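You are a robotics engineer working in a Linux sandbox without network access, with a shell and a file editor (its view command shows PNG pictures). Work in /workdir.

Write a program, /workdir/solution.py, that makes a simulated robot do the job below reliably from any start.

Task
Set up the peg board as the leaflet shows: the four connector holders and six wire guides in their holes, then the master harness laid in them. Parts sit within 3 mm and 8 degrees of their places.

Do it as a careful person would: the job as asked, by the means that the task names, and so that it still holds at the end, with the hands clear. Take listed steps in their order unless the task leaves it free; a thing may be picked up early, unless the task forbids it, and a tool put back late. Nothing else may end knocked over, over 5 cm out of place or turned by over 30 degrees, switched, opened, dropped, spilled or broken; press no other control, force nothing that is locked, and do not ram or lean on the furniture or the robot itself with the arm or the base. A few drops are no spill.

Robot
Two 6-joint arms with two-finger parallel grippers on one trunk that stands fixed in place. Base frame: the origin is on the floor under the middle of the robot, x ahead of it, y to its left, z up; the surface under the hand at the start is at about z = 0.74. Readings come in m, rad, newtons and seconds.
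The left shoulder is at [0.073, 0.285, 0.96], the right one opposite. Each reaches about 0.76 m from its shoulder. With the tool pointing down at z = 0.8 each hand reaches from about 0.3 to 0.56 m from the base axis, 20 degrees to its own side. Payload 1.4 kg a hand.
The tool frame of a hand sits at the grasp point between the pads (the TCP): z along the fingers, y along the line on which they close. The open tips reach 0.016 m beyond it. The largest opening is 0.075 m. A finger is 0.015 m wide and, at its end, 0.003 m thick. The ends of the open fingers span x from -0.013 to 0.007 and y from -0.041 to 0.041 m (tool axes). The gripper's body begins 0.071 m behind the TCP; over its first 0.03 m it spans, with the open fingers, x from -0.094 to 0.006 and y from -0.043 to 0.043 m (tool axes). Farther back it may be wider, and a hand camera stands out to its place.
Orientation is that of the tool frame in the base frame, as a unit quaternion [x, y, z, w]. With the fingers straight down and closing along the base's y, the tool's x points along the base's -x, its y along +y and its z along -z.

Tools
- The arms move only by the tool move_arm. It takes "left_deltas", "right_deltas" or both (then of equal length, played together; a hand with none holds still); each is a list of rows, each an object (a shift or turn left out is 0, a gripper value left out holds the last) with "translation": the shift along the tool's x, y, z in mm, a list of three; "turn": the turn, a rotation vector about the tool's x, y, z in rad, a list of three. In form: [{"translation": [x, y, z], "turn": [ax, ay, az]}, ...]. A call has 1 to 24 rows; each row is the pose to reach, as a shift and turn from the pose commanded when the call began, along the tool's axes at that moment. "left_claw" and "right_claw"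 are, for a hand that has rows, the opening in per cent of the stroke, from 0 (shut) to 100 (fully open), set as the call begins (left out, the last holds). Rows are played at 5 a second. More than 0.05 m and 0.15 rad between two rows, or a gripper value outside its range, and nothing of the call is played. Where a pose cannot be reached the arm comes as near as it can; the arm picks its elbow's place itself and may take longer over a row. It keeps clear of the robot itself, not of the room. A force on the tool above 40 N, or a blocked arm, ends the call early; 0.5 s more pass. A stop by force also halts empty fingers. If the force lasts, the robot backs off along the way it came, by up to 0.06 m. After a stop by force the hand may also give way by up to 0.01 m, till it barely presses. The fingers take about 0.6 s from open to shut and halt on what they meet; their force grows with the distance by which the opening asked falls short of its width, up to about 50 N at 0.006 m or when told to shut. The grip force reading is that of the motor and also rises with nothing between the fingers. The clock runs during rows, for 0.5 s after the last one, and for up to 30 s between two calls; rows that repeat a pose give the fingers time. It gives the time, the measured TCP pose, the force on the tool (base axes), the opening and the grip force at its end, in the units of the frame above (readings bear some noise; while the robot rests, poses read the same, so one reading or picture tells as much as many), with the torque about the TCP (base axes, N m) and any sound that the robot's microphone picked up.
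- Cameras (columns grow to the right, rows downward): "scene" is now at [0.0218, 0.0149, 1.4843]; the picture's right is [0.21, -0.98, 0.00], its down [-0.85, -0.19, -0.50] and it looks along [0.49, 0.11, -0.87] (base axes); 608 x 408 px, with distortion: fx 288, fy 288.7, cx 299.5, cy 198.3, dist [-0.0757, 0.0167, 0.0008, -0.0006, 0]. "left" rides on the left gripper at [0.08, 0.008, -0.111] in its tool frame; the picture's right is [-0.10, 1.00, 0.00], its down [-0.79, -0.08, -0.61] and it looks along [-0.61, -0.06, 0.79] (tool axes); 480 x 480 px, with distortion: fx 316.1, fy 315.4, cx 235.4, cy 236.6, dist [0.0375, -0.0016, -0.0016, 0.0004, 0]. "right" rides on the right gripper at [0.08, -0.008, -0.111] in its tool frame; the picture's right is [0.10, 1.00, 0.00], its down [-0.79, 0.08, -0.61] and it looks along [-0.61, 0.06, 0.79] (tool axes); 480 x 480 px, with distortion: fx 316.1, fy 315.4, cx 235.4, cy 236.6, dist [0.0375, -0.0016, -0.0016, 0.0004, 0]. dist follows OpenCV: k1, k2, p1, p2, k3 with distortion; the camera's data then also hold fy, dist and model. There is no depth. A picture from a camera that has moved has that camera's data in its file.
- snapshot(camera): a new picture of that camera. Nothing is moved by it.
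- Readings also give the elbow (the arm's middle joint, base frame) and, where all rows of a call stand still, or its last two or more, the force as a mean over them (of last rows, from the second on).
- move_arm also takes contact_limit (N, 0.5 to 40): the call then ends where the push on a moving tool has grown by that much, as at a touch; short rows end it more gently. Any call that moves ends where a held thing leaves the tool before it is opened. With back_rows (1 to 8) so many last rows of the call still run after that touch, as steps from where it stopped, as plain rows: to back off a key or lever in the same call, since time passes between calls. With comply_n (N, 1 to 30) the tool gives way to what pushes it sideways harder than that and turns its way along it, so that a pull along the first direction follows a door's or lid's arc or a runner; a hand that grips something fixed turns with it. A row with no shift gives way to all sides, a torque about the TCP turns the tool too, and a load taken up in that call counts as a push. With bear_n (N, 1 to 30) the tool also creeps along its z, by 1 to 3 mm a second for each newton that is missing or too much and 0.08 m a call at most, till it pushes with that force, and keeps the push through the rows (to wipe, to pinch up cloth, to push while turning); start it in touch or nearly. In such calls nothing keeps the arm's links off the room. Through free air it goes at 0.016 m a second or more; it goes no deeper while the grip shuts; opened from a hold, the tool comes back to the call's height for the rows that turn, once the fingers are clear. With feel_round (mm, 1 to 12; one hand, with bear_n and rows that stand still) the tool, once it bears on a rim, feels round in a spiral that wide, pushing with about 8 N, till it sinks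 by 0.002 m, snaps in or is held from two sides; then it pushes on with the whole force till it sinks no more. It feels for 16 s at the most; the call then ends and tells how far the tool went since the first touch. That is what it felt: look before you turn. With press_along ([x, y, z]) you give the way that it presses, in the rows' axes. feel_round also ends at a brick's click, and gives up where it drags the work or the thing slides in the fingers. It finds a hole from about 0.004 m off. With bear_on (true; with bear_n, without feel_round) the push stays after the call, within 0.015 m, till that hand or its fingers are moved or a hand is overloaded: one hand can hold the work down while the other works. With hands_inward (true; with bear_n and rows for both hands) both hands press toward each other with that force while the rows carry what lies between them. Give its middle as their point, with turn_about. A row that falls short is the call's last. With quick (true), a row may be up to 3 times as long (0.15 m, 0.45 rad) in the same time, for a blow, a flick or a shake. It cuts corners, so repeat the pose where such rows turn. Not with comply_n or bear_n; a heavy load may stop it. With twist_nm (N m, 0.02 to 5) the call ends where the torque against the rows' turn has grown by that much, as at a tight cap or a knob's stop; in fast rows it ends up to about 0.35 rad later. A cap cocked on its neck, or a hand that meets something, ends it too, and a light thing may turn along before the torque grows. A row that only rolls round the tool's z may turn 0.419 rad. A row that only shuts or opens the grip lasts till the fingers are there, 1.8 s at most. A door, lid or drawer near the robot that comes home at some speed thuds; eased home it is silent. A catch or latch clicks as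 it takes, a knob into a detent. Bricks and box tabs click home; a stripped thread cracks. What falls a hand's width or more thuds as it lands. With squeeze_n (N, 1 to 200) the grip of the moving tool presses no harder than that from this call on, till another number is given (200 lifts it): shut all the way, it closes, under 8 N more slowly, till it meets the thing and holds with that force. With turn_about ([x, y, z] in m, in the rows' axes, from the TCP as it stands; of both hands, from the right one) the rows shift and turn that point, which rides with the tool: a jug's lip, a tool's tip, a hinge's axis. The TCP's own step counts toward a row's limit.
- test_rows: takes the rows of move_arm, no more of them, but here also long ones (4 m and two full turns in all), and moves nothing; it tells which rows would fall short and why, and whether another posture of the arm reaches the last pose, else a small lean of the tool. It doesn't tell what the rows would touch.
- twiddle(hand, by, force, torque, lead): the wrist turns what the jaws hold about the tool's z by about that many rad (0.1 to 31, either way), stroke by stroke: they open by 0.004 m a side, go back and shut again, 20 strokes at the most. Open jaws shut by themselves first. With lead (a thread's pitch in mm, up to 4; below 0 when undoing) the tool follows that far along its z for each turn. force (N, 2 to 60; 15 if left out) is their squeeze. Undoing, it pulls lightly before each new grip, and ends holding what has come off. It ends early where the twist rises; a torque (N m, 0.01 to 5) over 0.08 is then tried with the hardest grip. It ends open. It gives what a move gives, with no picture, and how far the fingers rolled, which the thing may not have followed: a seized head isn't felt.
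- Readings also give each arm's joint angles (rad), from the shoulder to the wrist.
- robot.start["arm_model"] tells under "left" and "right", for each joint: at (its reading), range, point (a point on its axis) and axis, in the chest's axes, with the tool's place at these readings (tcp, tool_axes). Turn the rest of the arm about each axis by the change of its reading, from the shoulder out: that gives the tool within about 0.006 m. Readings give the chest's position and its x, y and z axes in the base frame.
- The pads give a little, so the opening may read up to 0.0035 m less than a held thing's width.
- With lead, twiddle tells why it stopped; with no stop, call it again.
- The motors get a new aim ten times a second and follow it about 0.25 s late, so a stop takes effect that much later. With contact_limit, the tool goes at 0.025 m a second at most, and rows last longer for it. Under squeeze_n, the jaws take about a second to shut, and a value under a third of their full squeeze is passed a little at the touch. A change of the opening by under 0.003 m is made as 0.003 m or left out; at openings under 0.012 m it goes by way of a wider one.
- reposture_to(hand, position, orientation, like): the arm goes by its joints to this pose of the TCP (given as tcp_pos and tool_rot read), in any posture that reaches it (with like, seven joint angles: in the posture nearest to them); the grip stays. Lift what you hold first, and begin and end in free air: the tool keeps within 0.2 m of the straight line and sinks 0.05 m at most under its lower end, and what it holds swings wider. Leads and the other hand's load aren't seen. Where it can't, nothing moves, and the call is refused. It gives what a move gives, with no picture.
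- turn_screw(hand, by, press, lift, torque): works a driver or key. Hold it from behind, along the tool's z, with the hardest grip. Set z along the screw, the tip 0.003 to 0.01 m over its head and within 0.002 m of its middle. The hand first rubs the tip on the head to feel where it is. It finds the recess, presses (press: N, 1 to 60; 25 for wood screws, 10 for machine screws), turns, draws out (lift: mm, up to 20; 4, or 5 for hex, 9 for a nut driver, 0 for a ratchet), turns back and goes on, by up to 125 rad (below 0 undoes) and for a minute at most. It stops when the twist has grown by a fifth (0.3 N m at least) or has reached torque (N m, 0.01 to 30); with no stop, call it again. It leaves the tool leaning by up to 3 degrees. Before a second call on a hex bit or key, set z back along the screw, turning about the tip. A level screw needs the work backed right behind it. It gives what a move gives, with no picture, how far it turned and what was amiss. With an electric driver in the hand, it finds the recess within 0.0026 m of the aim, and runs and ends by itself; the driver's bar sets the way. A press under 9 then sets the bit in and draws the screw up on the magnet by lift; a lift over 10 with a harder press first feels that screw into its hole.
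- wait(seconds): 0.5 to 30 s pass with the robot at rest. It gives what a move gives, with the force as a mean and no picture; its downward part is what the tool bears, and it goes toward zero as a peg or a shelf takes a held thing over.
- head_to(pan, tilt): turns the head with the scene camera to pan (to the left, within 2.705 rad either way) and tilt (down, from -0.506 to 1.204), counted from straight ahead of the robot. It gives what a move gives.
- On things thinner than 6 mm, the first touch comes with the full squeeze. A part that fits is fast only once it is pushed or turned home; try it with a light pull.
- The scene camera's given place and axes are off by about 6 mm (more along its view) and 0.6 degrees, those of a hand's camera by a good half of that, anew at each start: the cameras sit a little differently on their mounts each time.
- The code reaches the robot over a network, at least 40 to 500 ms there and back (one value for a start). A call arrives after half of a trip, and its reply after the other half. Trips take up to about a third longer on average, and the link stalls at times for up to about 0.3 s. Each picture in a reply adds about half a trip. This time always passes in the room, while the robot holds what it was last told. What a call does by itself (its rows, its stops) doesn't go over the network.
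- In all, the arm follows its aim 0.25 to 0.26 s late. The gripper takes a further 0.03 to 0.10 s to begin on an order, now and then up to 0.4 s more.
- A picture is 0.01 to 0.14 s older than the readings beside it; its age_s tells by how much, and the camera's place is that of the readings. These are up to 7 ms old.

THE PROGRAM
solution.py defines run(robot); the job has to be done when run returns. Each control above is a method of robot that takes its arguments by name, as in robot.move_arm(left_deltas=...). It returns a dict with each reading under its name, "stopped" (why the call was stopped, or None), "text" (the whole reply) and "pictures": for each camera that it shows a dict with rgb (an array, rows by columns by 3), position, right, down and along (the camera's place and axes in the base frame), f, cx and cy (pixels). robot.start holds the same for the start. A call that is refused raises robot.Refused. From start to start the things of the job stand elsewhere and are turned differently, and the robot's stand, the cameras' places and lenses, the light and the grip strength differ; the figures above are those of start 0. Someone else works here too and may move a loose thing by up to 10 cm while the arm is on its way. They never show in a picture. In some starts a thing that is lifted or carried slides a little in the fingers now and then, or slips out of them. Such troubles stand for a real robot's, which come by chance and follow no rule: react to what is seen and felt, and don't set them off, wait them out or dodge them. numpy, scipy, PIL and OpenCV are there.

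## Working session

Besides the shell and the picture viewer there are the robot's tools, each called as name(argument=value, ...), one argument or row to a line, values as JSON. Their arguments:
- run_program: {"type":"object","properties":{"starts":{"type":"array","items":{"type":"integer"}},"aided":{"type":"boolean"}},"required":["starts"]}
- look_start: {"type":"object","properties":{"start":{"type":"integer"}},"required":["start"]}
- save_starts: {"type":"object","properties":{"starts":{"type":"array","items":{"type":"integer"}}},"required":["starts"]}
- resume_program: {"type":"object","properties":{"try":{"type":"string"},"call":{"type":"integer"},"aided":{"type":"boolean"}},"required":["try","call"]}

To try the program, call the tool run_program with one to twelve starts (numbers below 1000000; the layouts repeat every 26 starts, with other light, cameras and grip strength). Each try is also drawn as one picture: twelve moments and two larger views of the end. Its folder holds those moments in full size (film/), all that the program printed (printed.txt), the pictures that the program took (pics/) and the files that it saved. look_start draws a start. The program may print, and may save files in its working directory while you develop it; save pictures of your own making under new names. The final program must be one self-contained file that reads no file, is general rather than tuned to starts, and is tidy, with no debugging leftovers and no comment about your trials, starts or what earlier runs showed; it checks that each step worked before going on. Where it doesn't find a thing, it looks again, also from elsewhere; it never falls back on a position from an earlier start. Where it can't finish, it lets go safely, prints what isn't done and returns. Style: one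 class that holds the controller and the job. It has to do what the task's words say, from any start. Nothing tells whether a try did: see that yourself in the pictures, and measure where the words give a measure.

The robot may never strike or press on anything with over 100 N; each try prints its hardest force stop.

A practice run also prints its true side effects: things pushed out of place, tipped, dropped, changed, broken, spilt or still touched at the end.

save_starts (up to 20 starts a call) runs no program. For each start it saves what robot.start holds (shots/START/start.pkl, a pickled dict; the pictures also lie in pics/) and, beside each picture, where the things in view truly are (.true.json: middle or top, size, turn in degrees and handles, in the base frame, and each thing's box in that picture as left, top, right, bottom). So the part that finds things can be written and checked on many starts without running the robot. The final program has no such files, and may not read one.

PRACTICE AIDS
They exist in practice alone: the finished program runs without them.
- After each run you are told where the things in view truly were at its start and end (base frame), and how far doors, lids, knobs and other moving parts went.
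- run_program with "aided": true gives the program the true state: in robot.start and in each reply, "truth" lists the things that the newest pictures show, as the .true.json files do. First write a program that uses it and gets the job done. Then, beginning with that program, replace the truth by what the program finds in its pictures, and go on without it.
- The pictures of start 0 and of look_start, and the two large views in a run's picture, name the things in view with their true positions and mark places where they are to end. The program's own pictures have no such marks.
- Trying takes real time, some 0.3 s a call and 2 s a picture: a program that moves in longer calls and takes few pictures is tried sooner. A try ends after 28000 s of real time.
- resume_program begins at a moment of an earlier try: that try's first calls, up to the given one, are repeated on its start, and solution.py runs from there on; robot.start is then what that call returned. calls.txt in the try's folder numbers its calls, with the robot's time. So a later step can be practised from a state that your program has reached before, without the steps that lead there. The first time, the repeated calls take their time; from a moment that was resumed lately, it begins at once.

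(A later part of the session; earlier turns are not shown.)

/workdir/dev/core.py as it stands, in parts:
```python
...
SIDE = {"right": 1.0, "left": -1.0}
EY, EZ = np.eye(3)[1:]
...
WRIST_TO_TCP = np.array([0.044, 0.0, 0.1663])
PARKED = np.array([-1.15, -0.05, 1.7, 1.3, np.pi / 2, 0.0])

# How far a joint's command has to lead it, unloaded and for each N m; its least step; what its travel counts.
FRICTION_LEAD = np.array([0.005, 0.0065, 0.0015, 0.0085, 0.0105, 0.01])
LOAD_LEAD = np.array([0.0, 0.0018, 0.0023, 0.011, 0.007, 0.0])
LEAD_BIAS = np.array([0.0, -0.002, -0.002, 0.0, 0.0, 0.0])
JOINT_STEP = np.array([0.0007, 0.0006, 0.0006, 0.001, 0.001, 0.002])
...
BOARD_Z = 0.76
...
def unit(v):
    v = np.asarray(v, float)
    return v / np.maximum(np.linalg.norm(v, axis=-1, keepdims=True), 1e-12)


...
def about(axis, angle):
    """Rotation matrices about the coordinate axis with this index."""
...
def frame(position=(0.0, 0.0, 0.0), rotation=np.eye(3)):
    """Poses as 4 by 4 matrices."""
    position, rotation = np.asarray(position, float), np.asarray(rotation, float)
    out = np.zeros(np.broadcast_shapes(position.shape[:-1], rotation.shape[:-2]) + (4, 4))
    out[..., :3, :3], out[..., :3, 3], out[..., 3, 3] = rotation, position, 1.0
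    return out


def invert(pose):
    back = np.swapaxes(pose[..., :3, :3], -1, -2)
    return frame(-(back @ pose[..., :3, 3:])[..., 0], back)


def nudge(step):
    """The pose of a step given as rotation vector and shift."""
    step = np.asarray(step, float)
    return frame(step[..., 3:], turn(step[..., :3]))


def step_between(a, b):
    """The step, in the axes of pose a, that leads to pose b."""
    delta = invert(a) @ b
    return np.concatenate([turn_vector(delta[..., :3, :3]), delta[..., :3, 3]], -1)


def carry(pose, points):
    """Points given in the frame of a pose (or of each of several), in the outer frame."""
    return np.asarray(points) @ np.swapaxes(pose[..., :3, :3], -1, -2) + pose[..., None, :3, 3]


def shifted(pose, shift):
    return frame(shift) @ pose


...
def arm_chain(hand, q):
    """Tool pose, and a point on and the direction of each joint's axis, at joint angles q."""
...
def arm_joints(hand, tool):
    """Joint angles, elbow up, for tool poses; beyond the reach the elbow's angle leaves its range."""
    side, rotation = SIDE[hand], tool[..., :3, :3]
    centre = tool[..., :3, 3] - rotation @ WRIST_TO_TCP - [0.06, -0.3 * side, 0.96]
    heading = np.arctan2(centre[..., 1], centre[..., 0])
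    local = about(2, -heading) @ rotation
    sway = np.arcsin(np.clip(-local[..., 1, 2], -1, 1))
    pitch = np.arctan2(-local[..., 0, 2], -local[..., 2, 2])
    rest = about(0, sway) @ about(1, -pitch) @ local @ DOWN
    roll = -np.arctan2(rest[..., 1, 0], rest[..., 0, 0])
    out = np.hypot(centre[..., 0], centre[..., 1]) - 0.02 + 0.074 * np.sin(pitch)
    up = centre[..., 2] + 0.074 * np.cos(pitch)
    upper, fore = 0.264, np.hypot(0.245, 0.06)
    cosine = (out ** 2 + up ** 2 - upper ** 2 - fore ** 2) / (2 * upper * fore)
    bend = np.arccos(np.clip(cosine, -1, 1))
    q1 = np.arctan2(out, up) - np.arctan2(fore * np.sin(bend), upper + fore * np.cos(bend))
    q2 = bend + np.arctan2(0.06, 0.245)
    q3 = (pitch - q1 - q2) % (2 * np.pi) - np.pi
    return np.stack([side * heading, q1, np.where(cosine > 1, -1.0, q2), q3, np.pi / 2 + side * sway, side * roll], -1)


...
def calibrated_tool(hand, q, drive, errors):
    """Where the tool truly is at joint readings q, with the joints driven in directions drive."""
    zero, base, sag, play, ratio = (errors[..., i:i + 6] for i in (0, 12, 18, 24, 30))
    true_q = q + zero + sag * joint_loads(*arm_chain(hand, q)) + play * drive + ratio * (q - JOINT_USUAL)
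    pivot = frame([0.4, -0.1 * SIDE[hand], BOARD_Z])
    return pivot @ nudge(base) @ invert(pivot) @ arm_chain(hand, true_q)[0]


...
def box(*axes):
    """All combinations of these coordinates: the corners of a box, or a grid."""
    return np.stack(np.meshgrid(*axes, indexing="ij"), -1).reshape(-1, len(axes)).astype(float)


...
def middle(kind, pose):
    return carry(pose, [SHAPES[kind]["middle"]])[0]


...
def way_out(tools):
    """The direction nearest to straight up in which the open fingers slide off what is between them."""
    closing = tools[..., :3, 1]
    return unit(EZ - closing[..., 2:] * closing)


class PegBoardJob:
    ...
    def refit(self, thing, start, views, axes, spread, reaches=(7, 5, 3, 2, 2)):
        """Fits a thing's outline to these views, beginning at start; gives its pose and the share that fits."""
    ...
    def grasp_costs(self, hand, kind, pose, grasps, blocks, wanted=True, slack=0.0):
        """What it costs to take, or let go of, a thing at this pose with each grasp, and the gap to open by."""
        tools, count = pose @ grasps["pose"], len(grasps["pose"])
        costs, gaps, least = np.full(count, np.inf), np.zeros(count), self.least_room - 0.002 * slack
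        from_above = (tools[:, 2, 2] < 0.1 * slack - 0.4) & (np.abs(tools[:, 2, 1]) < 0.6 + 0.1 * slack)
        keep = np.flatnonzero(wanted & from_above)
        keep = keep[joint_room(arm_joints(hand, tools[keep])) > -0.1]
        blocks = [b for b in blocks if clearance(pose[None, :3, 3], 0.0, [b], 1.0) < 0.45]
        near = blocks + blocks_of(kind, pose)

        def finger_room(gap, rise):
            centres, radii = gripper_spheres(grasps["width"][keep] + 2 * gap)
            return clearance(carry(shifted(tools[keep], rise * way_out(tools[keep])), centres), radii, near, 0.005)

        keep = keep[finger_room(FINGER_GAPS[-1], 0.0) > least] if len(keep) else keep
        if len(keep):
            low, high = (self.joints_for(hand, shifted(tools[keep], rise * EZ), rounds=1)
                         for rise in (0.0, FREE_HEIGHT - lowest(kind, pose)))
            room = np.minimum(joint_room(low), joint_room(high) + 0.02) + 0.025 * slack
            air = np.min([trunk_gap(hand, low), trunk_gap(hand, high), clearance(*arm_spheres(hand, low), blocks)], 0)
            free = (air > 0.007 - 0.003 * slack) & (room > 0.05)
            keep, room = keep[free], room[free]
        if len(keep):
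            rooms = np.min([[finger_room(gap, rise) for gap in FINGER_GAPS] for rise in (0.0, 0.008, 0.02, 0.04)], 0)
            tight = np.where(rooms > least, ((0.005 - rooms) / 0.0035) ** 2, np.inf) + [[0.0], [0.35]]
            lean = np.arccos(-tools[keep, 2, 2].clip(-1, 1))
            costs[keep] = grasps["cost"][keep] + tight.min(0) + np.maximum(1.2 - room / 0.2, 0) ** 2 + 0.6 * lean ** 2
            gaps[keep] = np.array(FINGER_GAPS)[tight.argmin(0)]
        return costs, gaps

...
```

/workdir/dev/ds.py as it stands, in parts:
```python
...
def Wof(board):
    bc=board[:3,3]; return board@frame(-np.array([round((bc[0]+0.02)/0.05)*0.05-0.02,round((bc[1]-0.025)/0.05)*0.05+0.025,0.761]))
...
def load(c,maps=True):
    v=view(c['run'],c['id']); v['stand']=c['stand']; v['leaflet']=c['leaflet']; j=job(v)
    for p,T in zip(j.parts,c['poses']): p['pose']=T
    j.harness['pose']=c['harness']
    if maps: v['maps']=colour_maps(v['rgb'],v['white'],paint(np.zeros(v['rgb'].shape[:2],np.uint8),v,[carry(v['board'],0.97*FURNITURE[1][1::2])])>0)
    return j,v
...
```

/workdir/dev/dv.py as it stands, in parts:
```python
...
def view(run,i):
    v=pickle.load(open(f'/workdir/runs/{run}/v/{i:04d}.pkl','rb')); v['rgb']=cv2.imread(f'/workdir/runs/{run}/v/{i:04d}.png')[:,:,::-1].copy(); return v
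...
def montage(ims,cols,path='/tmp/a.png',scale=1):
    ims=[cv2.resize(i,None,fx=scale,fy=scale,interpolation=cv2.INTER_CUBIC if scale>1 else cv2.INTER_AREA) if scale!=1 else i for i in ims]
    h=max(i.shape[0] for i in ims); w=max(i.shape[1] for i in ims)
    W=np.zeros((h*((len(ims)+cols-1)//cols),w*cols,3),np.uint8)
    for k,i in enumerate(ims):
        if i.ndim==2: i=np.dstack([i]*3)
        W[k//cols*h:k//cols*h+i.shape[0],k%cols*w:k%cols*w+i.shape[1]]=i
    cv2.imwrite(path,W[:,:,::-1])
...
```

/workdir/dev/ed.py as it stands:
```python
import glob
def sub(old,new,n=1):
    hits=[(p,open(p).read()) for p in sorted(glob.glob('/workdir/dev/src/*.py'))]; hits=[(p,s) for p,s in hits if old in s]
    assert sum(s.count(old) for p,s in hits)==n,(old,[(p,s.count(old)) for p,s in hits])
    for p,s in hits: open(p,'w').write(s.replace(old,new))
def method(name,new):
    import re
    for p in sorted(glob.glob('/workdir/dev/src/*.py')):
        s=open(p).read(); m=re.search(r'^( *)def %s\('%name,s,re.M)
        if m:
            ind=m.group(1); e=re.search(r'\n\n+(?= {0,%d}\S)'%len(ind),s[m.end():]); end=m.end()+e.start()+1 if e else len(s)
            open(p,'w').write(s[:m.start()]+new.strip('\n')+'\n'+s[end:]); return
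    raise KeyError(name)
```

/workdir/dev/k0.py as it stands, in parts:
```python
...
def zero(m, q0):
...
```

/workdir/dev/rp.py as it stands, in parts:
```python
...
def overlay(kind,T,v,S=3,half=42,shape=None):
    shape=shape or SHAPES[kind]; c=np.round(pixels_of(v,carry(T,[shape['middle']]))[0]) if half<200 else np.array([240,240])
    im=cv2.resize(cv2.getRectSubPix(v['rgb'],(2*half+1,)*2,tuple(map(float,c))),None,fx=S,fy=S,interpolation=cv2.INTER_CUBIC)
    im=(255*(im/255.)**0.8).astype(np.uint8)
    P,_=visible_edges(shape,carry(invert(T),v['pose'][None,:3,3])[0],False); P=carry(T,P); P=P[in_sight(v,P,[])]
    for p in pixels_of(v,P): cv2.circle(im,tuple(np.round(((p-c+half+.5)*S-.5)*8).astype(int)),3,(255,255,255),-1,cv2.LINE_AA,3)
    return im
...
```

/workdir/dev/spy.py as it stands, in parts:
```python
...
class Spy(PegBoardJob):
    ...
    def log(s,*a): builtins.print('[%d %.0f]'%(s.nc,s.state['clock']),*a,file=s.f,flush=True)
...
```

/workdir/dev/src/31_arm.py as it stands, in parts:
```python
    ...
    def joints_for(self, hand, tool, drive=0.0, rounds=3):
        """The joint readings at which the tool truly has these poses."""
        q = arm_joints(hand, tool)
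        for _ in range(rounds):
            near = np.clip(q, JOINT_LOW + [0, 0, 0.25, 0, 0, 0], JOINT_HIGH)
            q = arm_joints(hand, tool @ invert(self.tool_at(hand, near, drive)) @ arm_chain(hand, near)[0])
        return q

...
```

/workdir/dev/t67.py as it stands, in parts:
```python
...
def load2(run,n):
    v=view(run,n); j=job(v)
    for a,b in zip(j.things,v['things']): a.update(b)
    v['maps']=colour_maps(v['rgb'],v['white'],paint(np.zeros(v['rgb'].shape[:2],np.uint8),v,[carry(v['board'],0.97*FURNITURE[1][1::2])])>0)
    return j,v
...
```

```bash
cd /workdir/dev; export OMP_NUM_THREADS=1 OPENBLAS_NUM_THREADS=1; python3 - <<'E'
from ed import *
sub('''    pivot = frame([0.4, -0.1 * SIDE[hand], BOARD_Z])
    return pivot @ nudge(base) @ invert(pivot) @ arm_chain(hand, true_q)[0]
''','''    tool, points, _ = arm_chain(hand, true_q)
    shortfall = REACH_LOSS * (zero[..., 3] * np.cos(q[..., 0])) ** 2 / ((q[..., 2] - STRAIGHT_ELBOW) ** 2 + 0.04)
    tool = shifted(tool, shortfall[..., None] * unit(points[..., 1, :] - points[..., 3, :]))
    pivot = frame([0.4, -0.1 * SIDE[hand], BOARD_Z])
    return pivot @ nudge(base) @ invert(pivot) @ tool
''')
sub('''PARKED = np.array([-1.15, -0.05, 1.7, 1.3, np.pi / 2, 0.0])
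''','''PARKED = np.array([-1.15, -0.05, 1.7, 1.3, np.pi / 2, 0.0])

# Towards a straight elbow the arm falls short of its readings, the more so the farther the wrist's zero is off.
STRAIGHT_ELBOW = np.arctan2(0.06, 0.245)
REACH_LOSS = 0.215
''')
sub("    q2 = bend + np.arctan2(0.06, 0.245)\n","    q2 = bend + STRAIGHT_ELBOW\n")
sub('''            low, high = (self.joints_for(hand, shifted(tools[keep], rise * EZ), rounds=1)
''','''            low, high = (self.joints_for(hand, shifted(tools[keep], rise * EZ))
''')
E
python3 build.py spy.py; python3 t72.py "[(0,0.2,0)]"; time python3 t62.py "range(40)" | head -1
cat > t73.py <<'E'
from ds import *
import rp
ims=[]
for n in (111,112,113):
    v=view('024_start24',n); u=pickle.load(open(f'/workdir/runs/024_start24/v/{n+1:04d}.pkl','rb')); T=v['tool']@u['held'][1]
    ims.append(cv2.resize(rp.overlay('guide',T,v,3,70),(450,450)))
montage(ims,3)
E
python3 t73.py
```

```text
(0, 0.2, 0) q2<.7 0.25 [1.19 0.74 1.24] <.95 0.21 [0.84 0.74 0.99] rest [0.5  0.53 0.57] small [0.53 0.67 0.63] max 3.3
Counter({0: 38, 1: 2}) mean time 1.555
real	0m39.935s
user	1m7.644s
sys	0m1.419s
```

View /tmp/a.png

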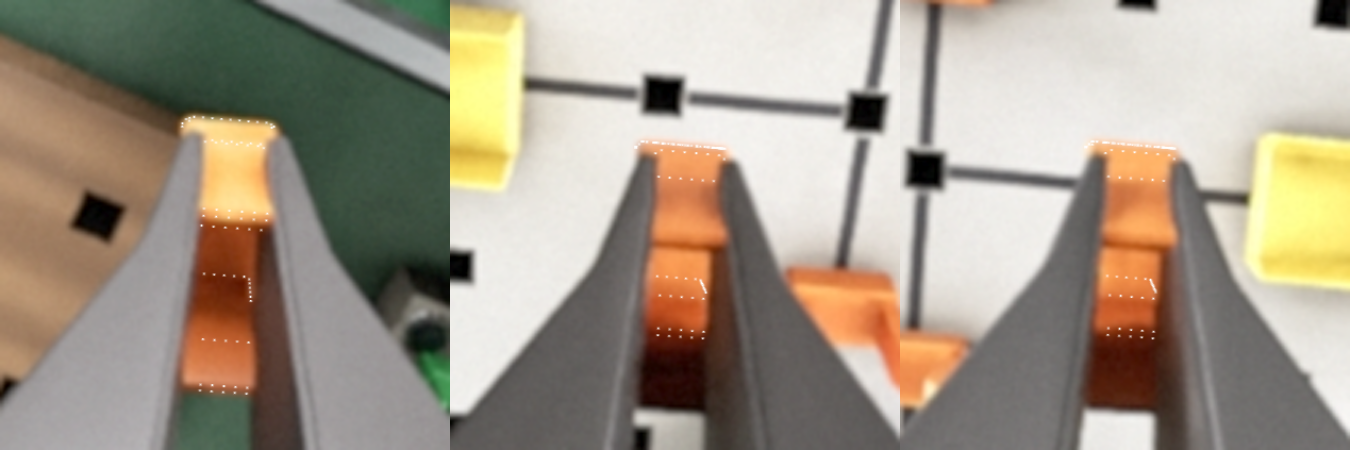

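```bash
cd /workdir/dev; export OMP_NUM_THREADS=1 OPENBLAS_NUM_THREADS=1; cat > t74.py <<'E'
from t67 import *
np.set_printoptions(precision=1,suppress=True,linewidth=200)
runs=sorted(os.path.basename(r) for p in ('019','021','024') for r in glob.glob(f'/workdir/runs/{p}_*'))
for run in runs:
  for l in open(f'/workdir/runs/{run}/log.txt'):
    m=re.search(r'hold v(\d+) \d w([\d.]+) ([\d.]+) (\S+) chg (\[.*?\]) (\[.*?\]) TRUE err (\[.*?\])(.*)',l)
    if m and m.group(4)!='False' and (np.linalg.norm(eval(m.group(5)))>2.5 or np.linalg.norm(eval(m.group(6)))>4): print(run[1:],l.strip()[10:170])
j,v=load2('024_start24',112); i,g=v['held']; thing=j.things[i]; tool=v['tool']; start=tool@g; tc=carry(Wof(v['board']),[x['centre'] for x in v['truth'] if 'guide' in x['name']]); tc=tc[np.linalg.norm(tc-start[:3,3],axis=1).argmin()]
fall=-way_out(tool)
for drop,pitch in box((0.0,0.006,0.012),(0,-0.3,0.3)):
    p,s=j.refit(thing,shifted(tool@frame(rotation=about(1,pitch))@g,drop*fall),[v],tool,(0.035,0.2,0.035,0.006,0.0007,0.006),(12,9,7,5,3,2,2))
    e=step_between(start,p); print(drop,pitch,'%.2f'%s,np.degrees(e[:3]),1000*(middle('guide',p)-middle('guide',start)),'err',1000*(middle('guide',p)-tc))
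E
python3 t74.py
```

```text
19_start12   hold v45 0 w33.0 0.61 0.83 chg [0.3, 0.1, 2.0] [-0.1, 4.4, 0.2] TRUE err [0.4, -0.6, 0.4] tilt 5/5 yaw -180/-180
19_start12   hold v116 0 w14.7 0.4 0.94 chg [-1.0, 0.4, -0.2] [8.0, -0.0, 5.9] TRUE err [0.3, 0.3, -1.5] tilt 91/90 yaw 90/-90
19_start12   hold v124 0 w15.5 0.58 0.94 chg [-1.6, 0.4, 5.4] [1.3, 7.5, 0.2] TRUE err [3.3, 0.9, -1.6] tilt 97/90 yaw 98/-78
19_start16   hold v72 0 w35.1 0.38 0.92 chg [1.7, 0.1, 4.8] [-0.5, 0.1, 0.3] TRUE err [2.3, -0.7, 1.1] tilt 89/90 yaw -69/-69
19_start16   hold v87 0 w35.1 0.52 0.92 chg [-5.5, 0.1, 7.0] [-0.4, 12.3, 0.1] TRUE err [7.3, 0.8, -2.1] tilt 103/91 yaw 87/87
19_start16   hold v109 1 w27.0 0.74 0.86 chg [-1.5, -0.0, -2.4] [-0.4, -0.5, -0.0] TRUE err [-0.2, 0.6, 0.6] tilt 0/0 yaw -13/168
19_start17    hold v135 0 w9.9 0.29 0.6 chg [-0.0, 0.0, 0.0] [-0.0, -5.2, -0.0] TRUE err [0.8, 1.0, 0.5] tilt 4/1 yaw -12/-13
19_start17    hold v136 1 w9.9 0.24 0.46 chg [-2.1, 0.7, 10.9] [-0.6, -1.1, -1.1] TRUE err [0.6, -3.1, -11.7] tilt 1/5 yaw -89/-90
19_start18   hold v47 0 w33.5 0.73 0.93 chg [-3.8, -0.0, -0.5] [-0.1, 0.2, 0.2] TRUE err [1.2, -0.3, 0.6] tilt 1/1 yaw 10/10
19_start2   hold v104 1 w27.4 0.68 0.83 chg [1.5, -0.0, 2.8] [-0.1, 1.4, 0.5] TRUE err [0.0, -0.7, 0.8] tilt 1/1 yaw -91/90
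19_start26   hold v121 0 w27.5 0.74 0.87 chg [-2.1, 0.1, -2.1] [-1.1, 1.4, 0.6] TRUE err [-1.3, 1.8, 1.4] tilt 2/2 yaw 129/-52
19_start26    hold v168 0 w10.1 0.37 0.6 chg [0.0, -0.0, 0.0] [0.0, -5.2, 0.0] TRUE err [0.1, 2.4, -0.3] tilt 5/0 yaw 90/90
19_start26    hold v169 1 w10.1 0.52 0.63 chg [-0.2, -0.3, 6.2] [0.1, 2.5, -0.3] TRUE err [-0.2, -1.4, -6.4] tilt 3/5 yaw -89/-90
21_start38   hold v129 0 w15.0 0.53 0.93 chg [-3.7, 0.5, 4.5] [2.3, 9.1, 1.2] TRUE err [3.4, 1.2, -2.3] tilt 100/91 yaw 97/-80
21_start42   hold v75 0 w35.2 0.55 0.86 chg [-6.3, 0.1, 6.4] [-0.5, 12.5, -0.2] TRUE err [7.3, 0.1, -1.9] tilt 103/91 yaw 88/87
21_start45   hold v98 1 w35.2 0.28 0.95 chg [2.6, -0.0, 3.9] [0.3, 1.5, -0.1] TRUE err [-0.1, -0.0, -0.6] tilt 1/2 yaw -180/-180
21_start52   hold v97 1 w35.2 0.61 0.87 chg [-2.4, -0.1, 3.4] [-0.2, 4.9, 0.4] TRUE err [0.4, 0.3, 0.1] tilt 5/5 yaw 180/179
24_start101   hold v129 1 w27.3 0.32 0.92 chg [-1.3, -0.0, -5.2] [-0.3, -0.9, 0.2] TRUE err [-0.2, -0.1, 0.9] tilt 0/0 yaw -0/0
24_start24   hold v112 1 w9.0 0.64 0.88 chg [1.6, 0.0, 15.6] [-0.1, -17.0, 0.1] TRUE err [0.4, 0.1, -10.6] tilt 17/1 yaw 180/0
24_start49    hold v169 1 w10.0 0.57 0.67 chg [0.4, 2.5, -0.6] [0.2, -0.1, 0.2] TRUE err [2.8, 0.1, 1.3] tilt 1/1 yaw -91/-91
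24_start50   hold v102 0 w27.0 0.41 0.94 chg [4.8, 0.1, 3.4] [0.0, 1.1, 0.2] TRUE err [3.1, -1.9, 1.9] tilt 1/0 yaw -12/168
0.0 0.0 0.65 [-1.4 -0.  -0. ] [ 0.   0.5 -0.7] err [ 0.4 -0.1 -0.2]
0.0 -0.3 0.29 [-17.2  -0.    0. ] [-0.   6.   3.7] err [0.3 5.4 4.2]
0.0 0.3 0.28 [21.5 -0.9 -0.3] [-0.5 -8.1 -1.7] err [-0.1 -8.7 -1.3]
0.006 0.0 0.60 [ 0.6 -0.  -0. ] [-0.   1.9 -4.1] err [ 0.4  1.3 -3.7]
0.006 -0.3 0.64 [-1.4 -0.1 -0.1] [ 0.   0.8 -1.7] err [ 0.4  0.2 -1.3]
0.006 0.3 0.43 [ 5.2 -0.9 -0. ] [ -0.6  -6.7 -14.1] err [ -0.2  -7.3 -13.6]
0.012 0.0 0.87 [-16.9  -0.   -0. ] [  0.    0.8 -11.4] err [  0.4   0.2 -10.9]
0.012 -0.3 0.88 [-17.   -0.   -0.1] [  0.    0.7 -11.1] err [  0.4   0.1 -10.6]
0.012 0.3 0.43 [ 8.1 -0.8 -0. ] [ -0.6  -5.1 -19.1] err [ -0.2  -5.7 -18.7]
```

```bash
cd /workdir/runs; grep -B4 -A7 "hold v75 " 021_start42/log.txt | cut -c1-170; echo; grep -B4 -A6 "hold v129 " 021_start38/log.txt | cut -c1-170; echo; grep -B3 -A6 "hold v169 " 024_start49/log.txt | cut -c1-170;  grep -A30 "TAKE master10 (-1,311" 024_start50/log.txt | cut -c1-170
```

```text
[291 459] TAKE green3 (172,-7,-5 t90 y87) right g2174 w36 lean 37>38 to (-81,71,17 t90 y135) cpu 36
[297 477]   confirm v73 0 [0.89] moved [0.2, -2.5, 0.8] 0.8 deg TRUE err [0.3, -1.2, 0.3] tilt 89/90 yaw 87/87
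[300 481]   confirm v74 0 [0.93] moved [-0.4, -0.0, -1.1] 0.7 deg TRUE err [-0.1, -1.3, -0.8] tilt 90/90 yaw 87/87
[305 488]   grip w35.2 glides [[-1.0, 1.7, -0.3], [-0.6, -0.3, 0.1], [0.7, 0.4, 2.1], [0.2, -0.0, 0.8]]
[307 492]   hold v75 0 w35.2 0.55 0.86 chg [-6.3, 0.1, 6.4] [-0.5, 12.5, -0.2] TRUE err [7.3, 0.1, -1.9] tilt 103/91 yaw 88/87
[310 496]   hold v76 1 w35.2 0.86 False chg [-0.1, -0.1, 0.2] [0.0, 0.1, 0.0] TRUE err [5.2, 5.8, -1.7] tilt 90/78 yaw 134/134
[310 496]  lay (-81,71,17 t90 y135)
[312 497]   hold v77 1 w35.2 0.87 False chg [-0.2, -0.1, 0.2] [0.0, 0.0, 0.0] TRUE err [5.6, 5.7, -2.3] tilt 90/77 yaw 134/134
[316 504]   pushed [[0.8, -0.7, -0.2], [0.6, 1.5, 0.6], [0.4, 0.7, 0.8], [0.5, 0.2, 1.7]] [0.1, 0.5, 2.1]
[327 522] survey 1 spots, views 78 - 80 cpu 37
[327 522]  identify green3 [-75.1, 74.9] share 0.88 lead 0.30 (-82,72,17 t90 y135) TRUE err [0.2, 0.2, 0.2] tilt 90/90 yaw 135/135
[327 522]  note green3 (-82,72,17 t90 y135) seat None TRUE err [0.2, 0.2, 0.2] tilt 90/90 yaw 135/135

[506 846]   SKEW [-0.1414  0.     -0.1414] cost 2.2 0.0008
[512 864]   confirm v127 0 [0.93] moved [1.1, -0.6, 0.3] 0.4 deg TRUE err [0.5, 0.0, 0.4] tilt 90/90 yaw 88/-92
[515 868]   confirm v128 0 [0.84] moved [-1.0, 1.0, -0.4] 0.2 deg TRUE err [-0.5, 1.1, 0.0] tilt 90/90 yaw 88/-92
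[519 875]   grip w15.4 glides [[1.0, 0.5, 0.8], [0.3, -0.2, -0.3], [0.5, 0.4, 1.9], [-0.4, 0.2, 1.3]]
[521 879]   hold v129 0 w15.0 0.53 0.93 chg [-3.7, 0.5, 4.5] [2.3, 9.1, 1.2] TRUE err [3.4, 1.2, -2.3] tilt 100/91 yaw 97/-80
[524 884]   hold v130 1 w15.0 0.92 False chg [-0.2, 0.0, 0.3] [-0.0, -0.0, 0.0] TRUE err [3.9, 0.0, -2.4] tilt 90/81 yaw 90/-87
[524 884]  lay (-89,75,14 t90 y90)
[526 886]   hold v131 1 w15.0 0.92 False chg [-0.1, -0.0, 0.2] [-0.0, -0.0, -0.0] TRUE err [4.9, -0.1, -1.9] tilt 90/81 yaw 90/-88
[529 891]   pushed [[1.1, 0.7, 2.0], [1.0, 0.2, 0.7], [-0.0, -0.2, 1.0], [0.5, 1.0, 2.8]] [1.1, -0.5, 2.5]
[540 913] survey 1 spots, views 132 - 134 cpu 45
[540 913]  identify orange9 [-75.1, 74.9] share 0.91 lead 0.97 (-89,76,14 t90 y93) TRUE err [-0.4, 0.0, 0.3] tilt 90/90 yaw 93/-87

[656 1097]   hold v167 0 w10.0 0.51 0.59 chg [0.6, -0.0, 1.4] [0.0, -0.0, -0.1] TRUE err [1.1, 1.5, 0.7] tilt 1/1 yaw -102/-102
[659 1103]   hold v168 1 w10.0 0.58 0.59 chg [-0.2, 0.0, 0.4] [-0.1, -0.1, -0.1] TRUE err [0.1, -0.3, 0.1] tilt 1/1 yaw -90/-90
[659 1103]  lay (0,0,14 t0 y-90)
[661 1106]   hold v169 1 w10.0 0.57 0.67 chg [0.4, 2.5, -0.6] [0.2, -0.1, 0.2] TRUE err [2.8, 0.1, 1.3] tilt 1/1 yaw -91/-91
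[667 1116]   pushed [[-0.3, 0.5, -1.2], [-0.4, 1.6, -1.0], [0.8, 0.5, -0.9], [0.5, -0.5, 3.7]] [2.6, -1.6, 5.0]
[677 1133] survey 4 spots, views 170 - 172 cpu 68
[677 1133]  note master10 (-2,-0,14 t0 y-90) seat 10 TRUE err [-0.0, 0.5, 0.5] tilt 0/0 yaw -90/-90
[679 1142] END cpu 69 [0, 1, 2, 3, 5, 7, 9, 4, 8, 6, 10]
[550 1034] TAKE master10 (-1,311,-20 t0 y180) right g436 w11 lean 15>15 to (0,0,14 t0 y-90) cpu 50
[555 1051]   confirm v138 0 [0.82] moved [1.2, -0.6, 0.6] 0.2 deg TRUE err [0.6, 0.1, 1.6] tilt 0/0 yaw 180/180
[558 1055]   confirm v139 0 [0.84] moved [-0.3, 0.1, 0.0] 0.1 deg TRUE err [0.3, 0.1, 1.6] tilt 0/0 yaw 180/180
[563 1065]   grip w10.3 glides [[-1.8, -2.0, -2.1], [-0.8, -1.2, -0.7], [0.6, 2.5, 0.4], [-0.1, 0.2, 0.7]]
[565 1068]   hold v140 0 w10.3 0.68 0.67 chg [-1.0, 0.1, 0.6] [-0.1, -0.1, -0.0] TRUE err [1.4, -0.2, 1.2] tilt 1/1 yaw 180/180
[570 1083]   hold v141 1 w10.3 0.69 0.73 chg [-0.1, -0.1, 0.1] [-0.2, 0.0, 0.1] TRUE err [-0.0, 0.1, 0.2] tilt 1/1 yaw -90/-90
[570 1083]  lay (0,0,14 t0 y-90)
[572 1086]   hold v142 1 w10.3 0.82 False chg [-0.0, 0.0, -0.0] [-0.1, 0.0, 0.0] TRUE err [-0.3, -0.7, 0.5] tilt 1/1 yaw -90/-90
[576 1094]   pushed [[0.7, -1.8, -0.2], [0.6, -0.2, -0.1], [0.2, 0.2, 1.0], [0.3, 0.5, 3.1]] [-0.2, -0.7, 4.5]
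[588 1123] survey 4 spots, views 143 - 145 cpu 53
[588 1123]  note master10 (2,-1,13 t0 y-90) seat None TRUE err [1.1, -0.8, -0.6] tilt 0/0 yaw -90/-90
[588 1123] TAKE master10 (2,-1,13 t0 y-90) right g434 w11 lean 7>8 to (0,0,14 t0 y-90) cpu 55
[593 1138]   confirm v146 1 [0.68] moved [-1.3, 0.5, 0.5] 0.2 deg TRUE err [-0.2, -0.3, -0.1] tilt 0/0 yaw -90/-90
[596 1142]   confirm v147 1 [0.67] moved [0.0, 0.0, 0.1] 0.0 deg TRUE err [-0.2, -0.3, 0.0] tilt 0/0 yaw -90/-90
[600 1151]   grip w10.3 glides [[1.3, 0.6, 1.5], [0.8, 0.7, 0.8], [1.0, 0.8, 0.9], [1.6, 0.9, 1.8]]
[602 1153]   hold v148 1 w10.3 0.69 0.7 chg [-0.2, 0.0, -0.4] [-0.2, 0.1, -0.1] TRUE err [-0.1, 0.4, 0.4] tilt 1/1 yaw -90/-90
[605 1158]   hold v149 1 w10.3 0.74 0.74 chg [-0.0, -0.0, -0.3] [-0.2, 0.1, -0.0] TRUE err [0.5, -0.5, -0.1] tilt 1/1 yaw -90/-90
[605 1158]  lay (0,0,14 t0 y-90)
[607 1161]   hold v150 1 w10.3 0.73 0.75 chg [-0.0, -0.0, -0.1] [-0.1, 0.0, 0.0] TRUE err [-0.1, -0.3, 0.2] tilt 1/1 yaw -90/-90
[610 1169]   pushed [[-0.9, -1.2, -0.1], [0.2, -0.6, -0.2], [-0.5, 0.2, -0.8], [0.2, 0.8, 2.7]] [0.7, -1.0, 4.8]
[622 1196] survey 4 spots, views 151 - 153 cpu 59
[622 1196]  note master10 (2,0,14 t0 y-90) seat None TRUE err [1.6, -0.7, -0.3] tilt 0/0 yaw -90/-90
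[622 1196] TAKE master10 (2,0,14 t0 y-90) right g434 w11 lean 8>8 to (0,0,14 t0 y-90) cpu 62
[627 1212]   confirm v154 1 [0.58] moved [-1.9, -0.1, -0.4] 0.4 deg TRUE err [-0.2, -0.9, -0.7] tilt 0/0 yaw -90/-90
[630 1217]   confirm v155 1 [0.63] moved [-0.2, 0.2, 0.8] 0.3 deg TRUE err [-0.5, -0.7, 0.1] tilt 0/0 yaw -90/-90
[634 1225]   grip w10.3 glides [[1.6, 0.6, 1.8], [0.4, 1.4, 1.0], [-0.6, 0.6, 0.3], [0.5, 0.4, 0.9]]
[636 1228]   hold v156 1 w10.3 0.81 False chg [-0.8, 0.1, -0.2] [-0.1, -0.1, 0.1] TRUE err [0.3, 0.1, 0.7] tilt 1/1 yaw -90/-90
[639 1232]   hold v157 1 w10.3 0.77 False chg [0.0, 0.0, -0.0] [0.0, 0.0, -0.0] TRUE err [0.2, -0.6, 0.2] tilt 1/1 yaw -90/-90
[639 1232]  lay (0,0,14 t0 y-90)
[641 1234]   hold v158 1 w10.3 0.83 False chg [-0.0, 0.0, 0.1] [0.0, -0.0, 0.0] TRUE err [0.1, -0.3, 0.4] tilt 1/1 yaw -90/-90
[644 1240]   pushed [[-0.9, -0.4, -1.4], [-0.9, -0.6, 0.1], [0.5, 0.3, -0.4], [-0.5, 0.7, 2.6]] [0.2, -1.0, 5.2]
```

```bash
cd /workdir/dev; export OMP_NUM_THREADS=1 OPENBLAS_NUM_THREADS=1; sed -n 1,80p src/20_vision.py; cat > t75.py <<'E'
from t67 import *
import rp
ims=[[],[]]
for run,n in (('024_start24',112),('021_start42',75),('021_start38',129),('019_start16',72)):
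    j,v=load2(run,n); i,g=v['held']; t=j.things[i]; T=v['tool']@g; u=pickle.load(open(f'/workdir/runs/{run}/v/{n+1:04d}.pkl','rb'))
    ims[0].append(cv2.resize(rp.overlay(t['kind'],T,dict(v,rgb=(255*(v['rgb']/255.)**0.6).astype(np.uint8)),3,80),(380,380)))
    ims[1].append(cv2.resize(rp.overlay(t['kind'],v['tool']@u['held'][1],dict(v,rgb=np.dstack([v['maps'][t['colour']]//2]*3)),3,80),(380,380)))
montage(ims[0]+ims[1],4)
E
python3 t75.py
```

```text
# How many pixels a colour bleeds over its border, and the hues that each colour takes on in glare.
COLOUR_BLEED = 0.12
BLEACHED_HUES = {"red": (-25, 12), "orange": (8, 72), "yellow": (35, 85), "green": (95, 155), "blue": (185, 250)}


def colour_maps(rgb, white, on_board):
    """For each colour, how well each pixel matches it: from 0 over 128, which is undecided, to 255.

    Glare bleaches a colour and turns orange yellow, and deep shade hides it; such pixels count as possible matches.
    Green has to differ from the bench's green, except in the pixels that look at the board.
    """
    level, smooth = float(white.mean()), cv2.GaussianBlur(rgb.astype(np.float32), (0, 0), 0.6)
    image = smooth * (level / white).astype(np.float32)
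    hue, _, value = cv2.split(cv2.cvtColor(image, cv2.COLOR_RGB2HSV))
    hue, chroma = (hue + 60) % 360 - 60, value - image.min(2)
    purity, glare, shade = chroma / (value + 8), (smooth.max(2) - 236) / 8, (16 - value) / 6
    amber = np.clip(64 - 40 * purity, 33, 47)
    ground = np.where(on_board, np.interp(value / level, (0.4, 0.9), (0.32, 0.12)),
                      np.interp(value / level, (0.6, 1.1), (0.46, 0.19)) + 0.006 * np.clip(hue - 140, -15, 10))
    vivid = np.maximum(np.minimum((purity - 0.6) / 0.05, (chroma - 0.12 * level) / 8), (chroma - 0.44 * level) / 10)
    margins = {"red": [(hue + 20) / 4, (9 - hue) / 2, (purity - 0.44) / 0.08],
               "orange": [(hue - 9) / 2, (amber - hue) / 3, vivid],
               "yellow": [(hue - amber) / 3, (80 - hue) / 5, (purity - 0.28) / 0.06, (chroma - 0.11 * level) / 8],
               "green": [(hue - 100) / 5, (146 + 26 * on_board - hue) / 3, (purity - ground) / 0.05],
               "blue": [(hue - 200) / 5, (250 - hue) / 5, (purity - 0.38) / 0.08],
               "wood": [(hue - 10) / 4, (45 - hue) / 4, (purity - 0.18) / 0.05, -vivid],
               "paper": [(0.16 - purity) / 0.05, (value - 0.55 * level) / 20],
               "black": [(0.4 * level - value) / 15, (0.12 * level - chroma) / 5]}
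    maps = {name: np.min(rows, 0) for name, rows in margins.items()}
    for name, (low, high) in BLEACHED_HUES.items():
        bleached = np.minimum(np.min([glare, (hue - low) / 4, (high - hue) / 4, (purity - 0.18) / 0.04], 0), 0.4)
        maps[name] = np.max([maps[name], bleached, np.minimum(shade, 0.0)], 0)
    return {name: (128 + 127 * np.clip(margin, -1, 1)).astype(np.uint8) for name, margin in maps.items()}


def match(view, colour, pixels):
    """How well a view matches a colour at these pixels, from -1 to 1; 0 outside the picture."""
    image = view["maps"][colour]
    at = np.round(pixels).astype(int)
    inside = ((at >= 0) & (at < image.shape[::-1])).all(-1)
    return np.where(inside, image[at[..., 1] * inside, at[..., 0] * inside] / 127 - 128 / 127, 0.0)


def paint(canvas, view, pieces, value=1):
    """Fills the outlines of convex pieces, given by their corners in the world frame."""
    for corners in pieces:
        local = carry(invert(view["pose"]), corners)
        if local[:, 2].min() > 0.02:
            hull = cv2.convexHull(np.round(16 * np.clip(project(view, local), -2000, 2000)).astype(np.int32))
            cv2.fillConvexPoly(canvas, hull, value, cv2.LINE_8, 4)
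    return canvas


def pieces_of(shape, pose):
    return [carry(pose, piece) for piece in shape["pieces"]]


def planes_of(shape, pose):
    return [planes @ invert(pose) for planes in shape["planes"]]


def gripper_planes(tool, width):
    """The fingers and the palm as convex pieces that can hide things from the hand's camera."""
    fingers = [planes * [1, side, 1, 1] @ invert(tool @ frame([0, side * width / 2, 0]))
               for planes in FINGER_PLANES for side in (1, -1)]
    return fingers + [block_planes(*block(PALM, tool))]


def in_sight(view, points, screens, border=4):
    """Which points lie inside the picture and are hidden neither by the screens nor by the gripper."""
    local = carry(invert(view["pose"]), points)
    pixels, size = project(view, local), np.array(view["rgb"].shape[1::-1])
    inside = (local[:, 2] > 0.03) & ((pixels > border) & (pixels < size - 1 - border)).all(1)
    if "tool" in view:
        screens = screens + gripper_planes(view["tool"], view["width"])
    return inside & ~crosses(screens, points, view["pose"][:3, 3])
```

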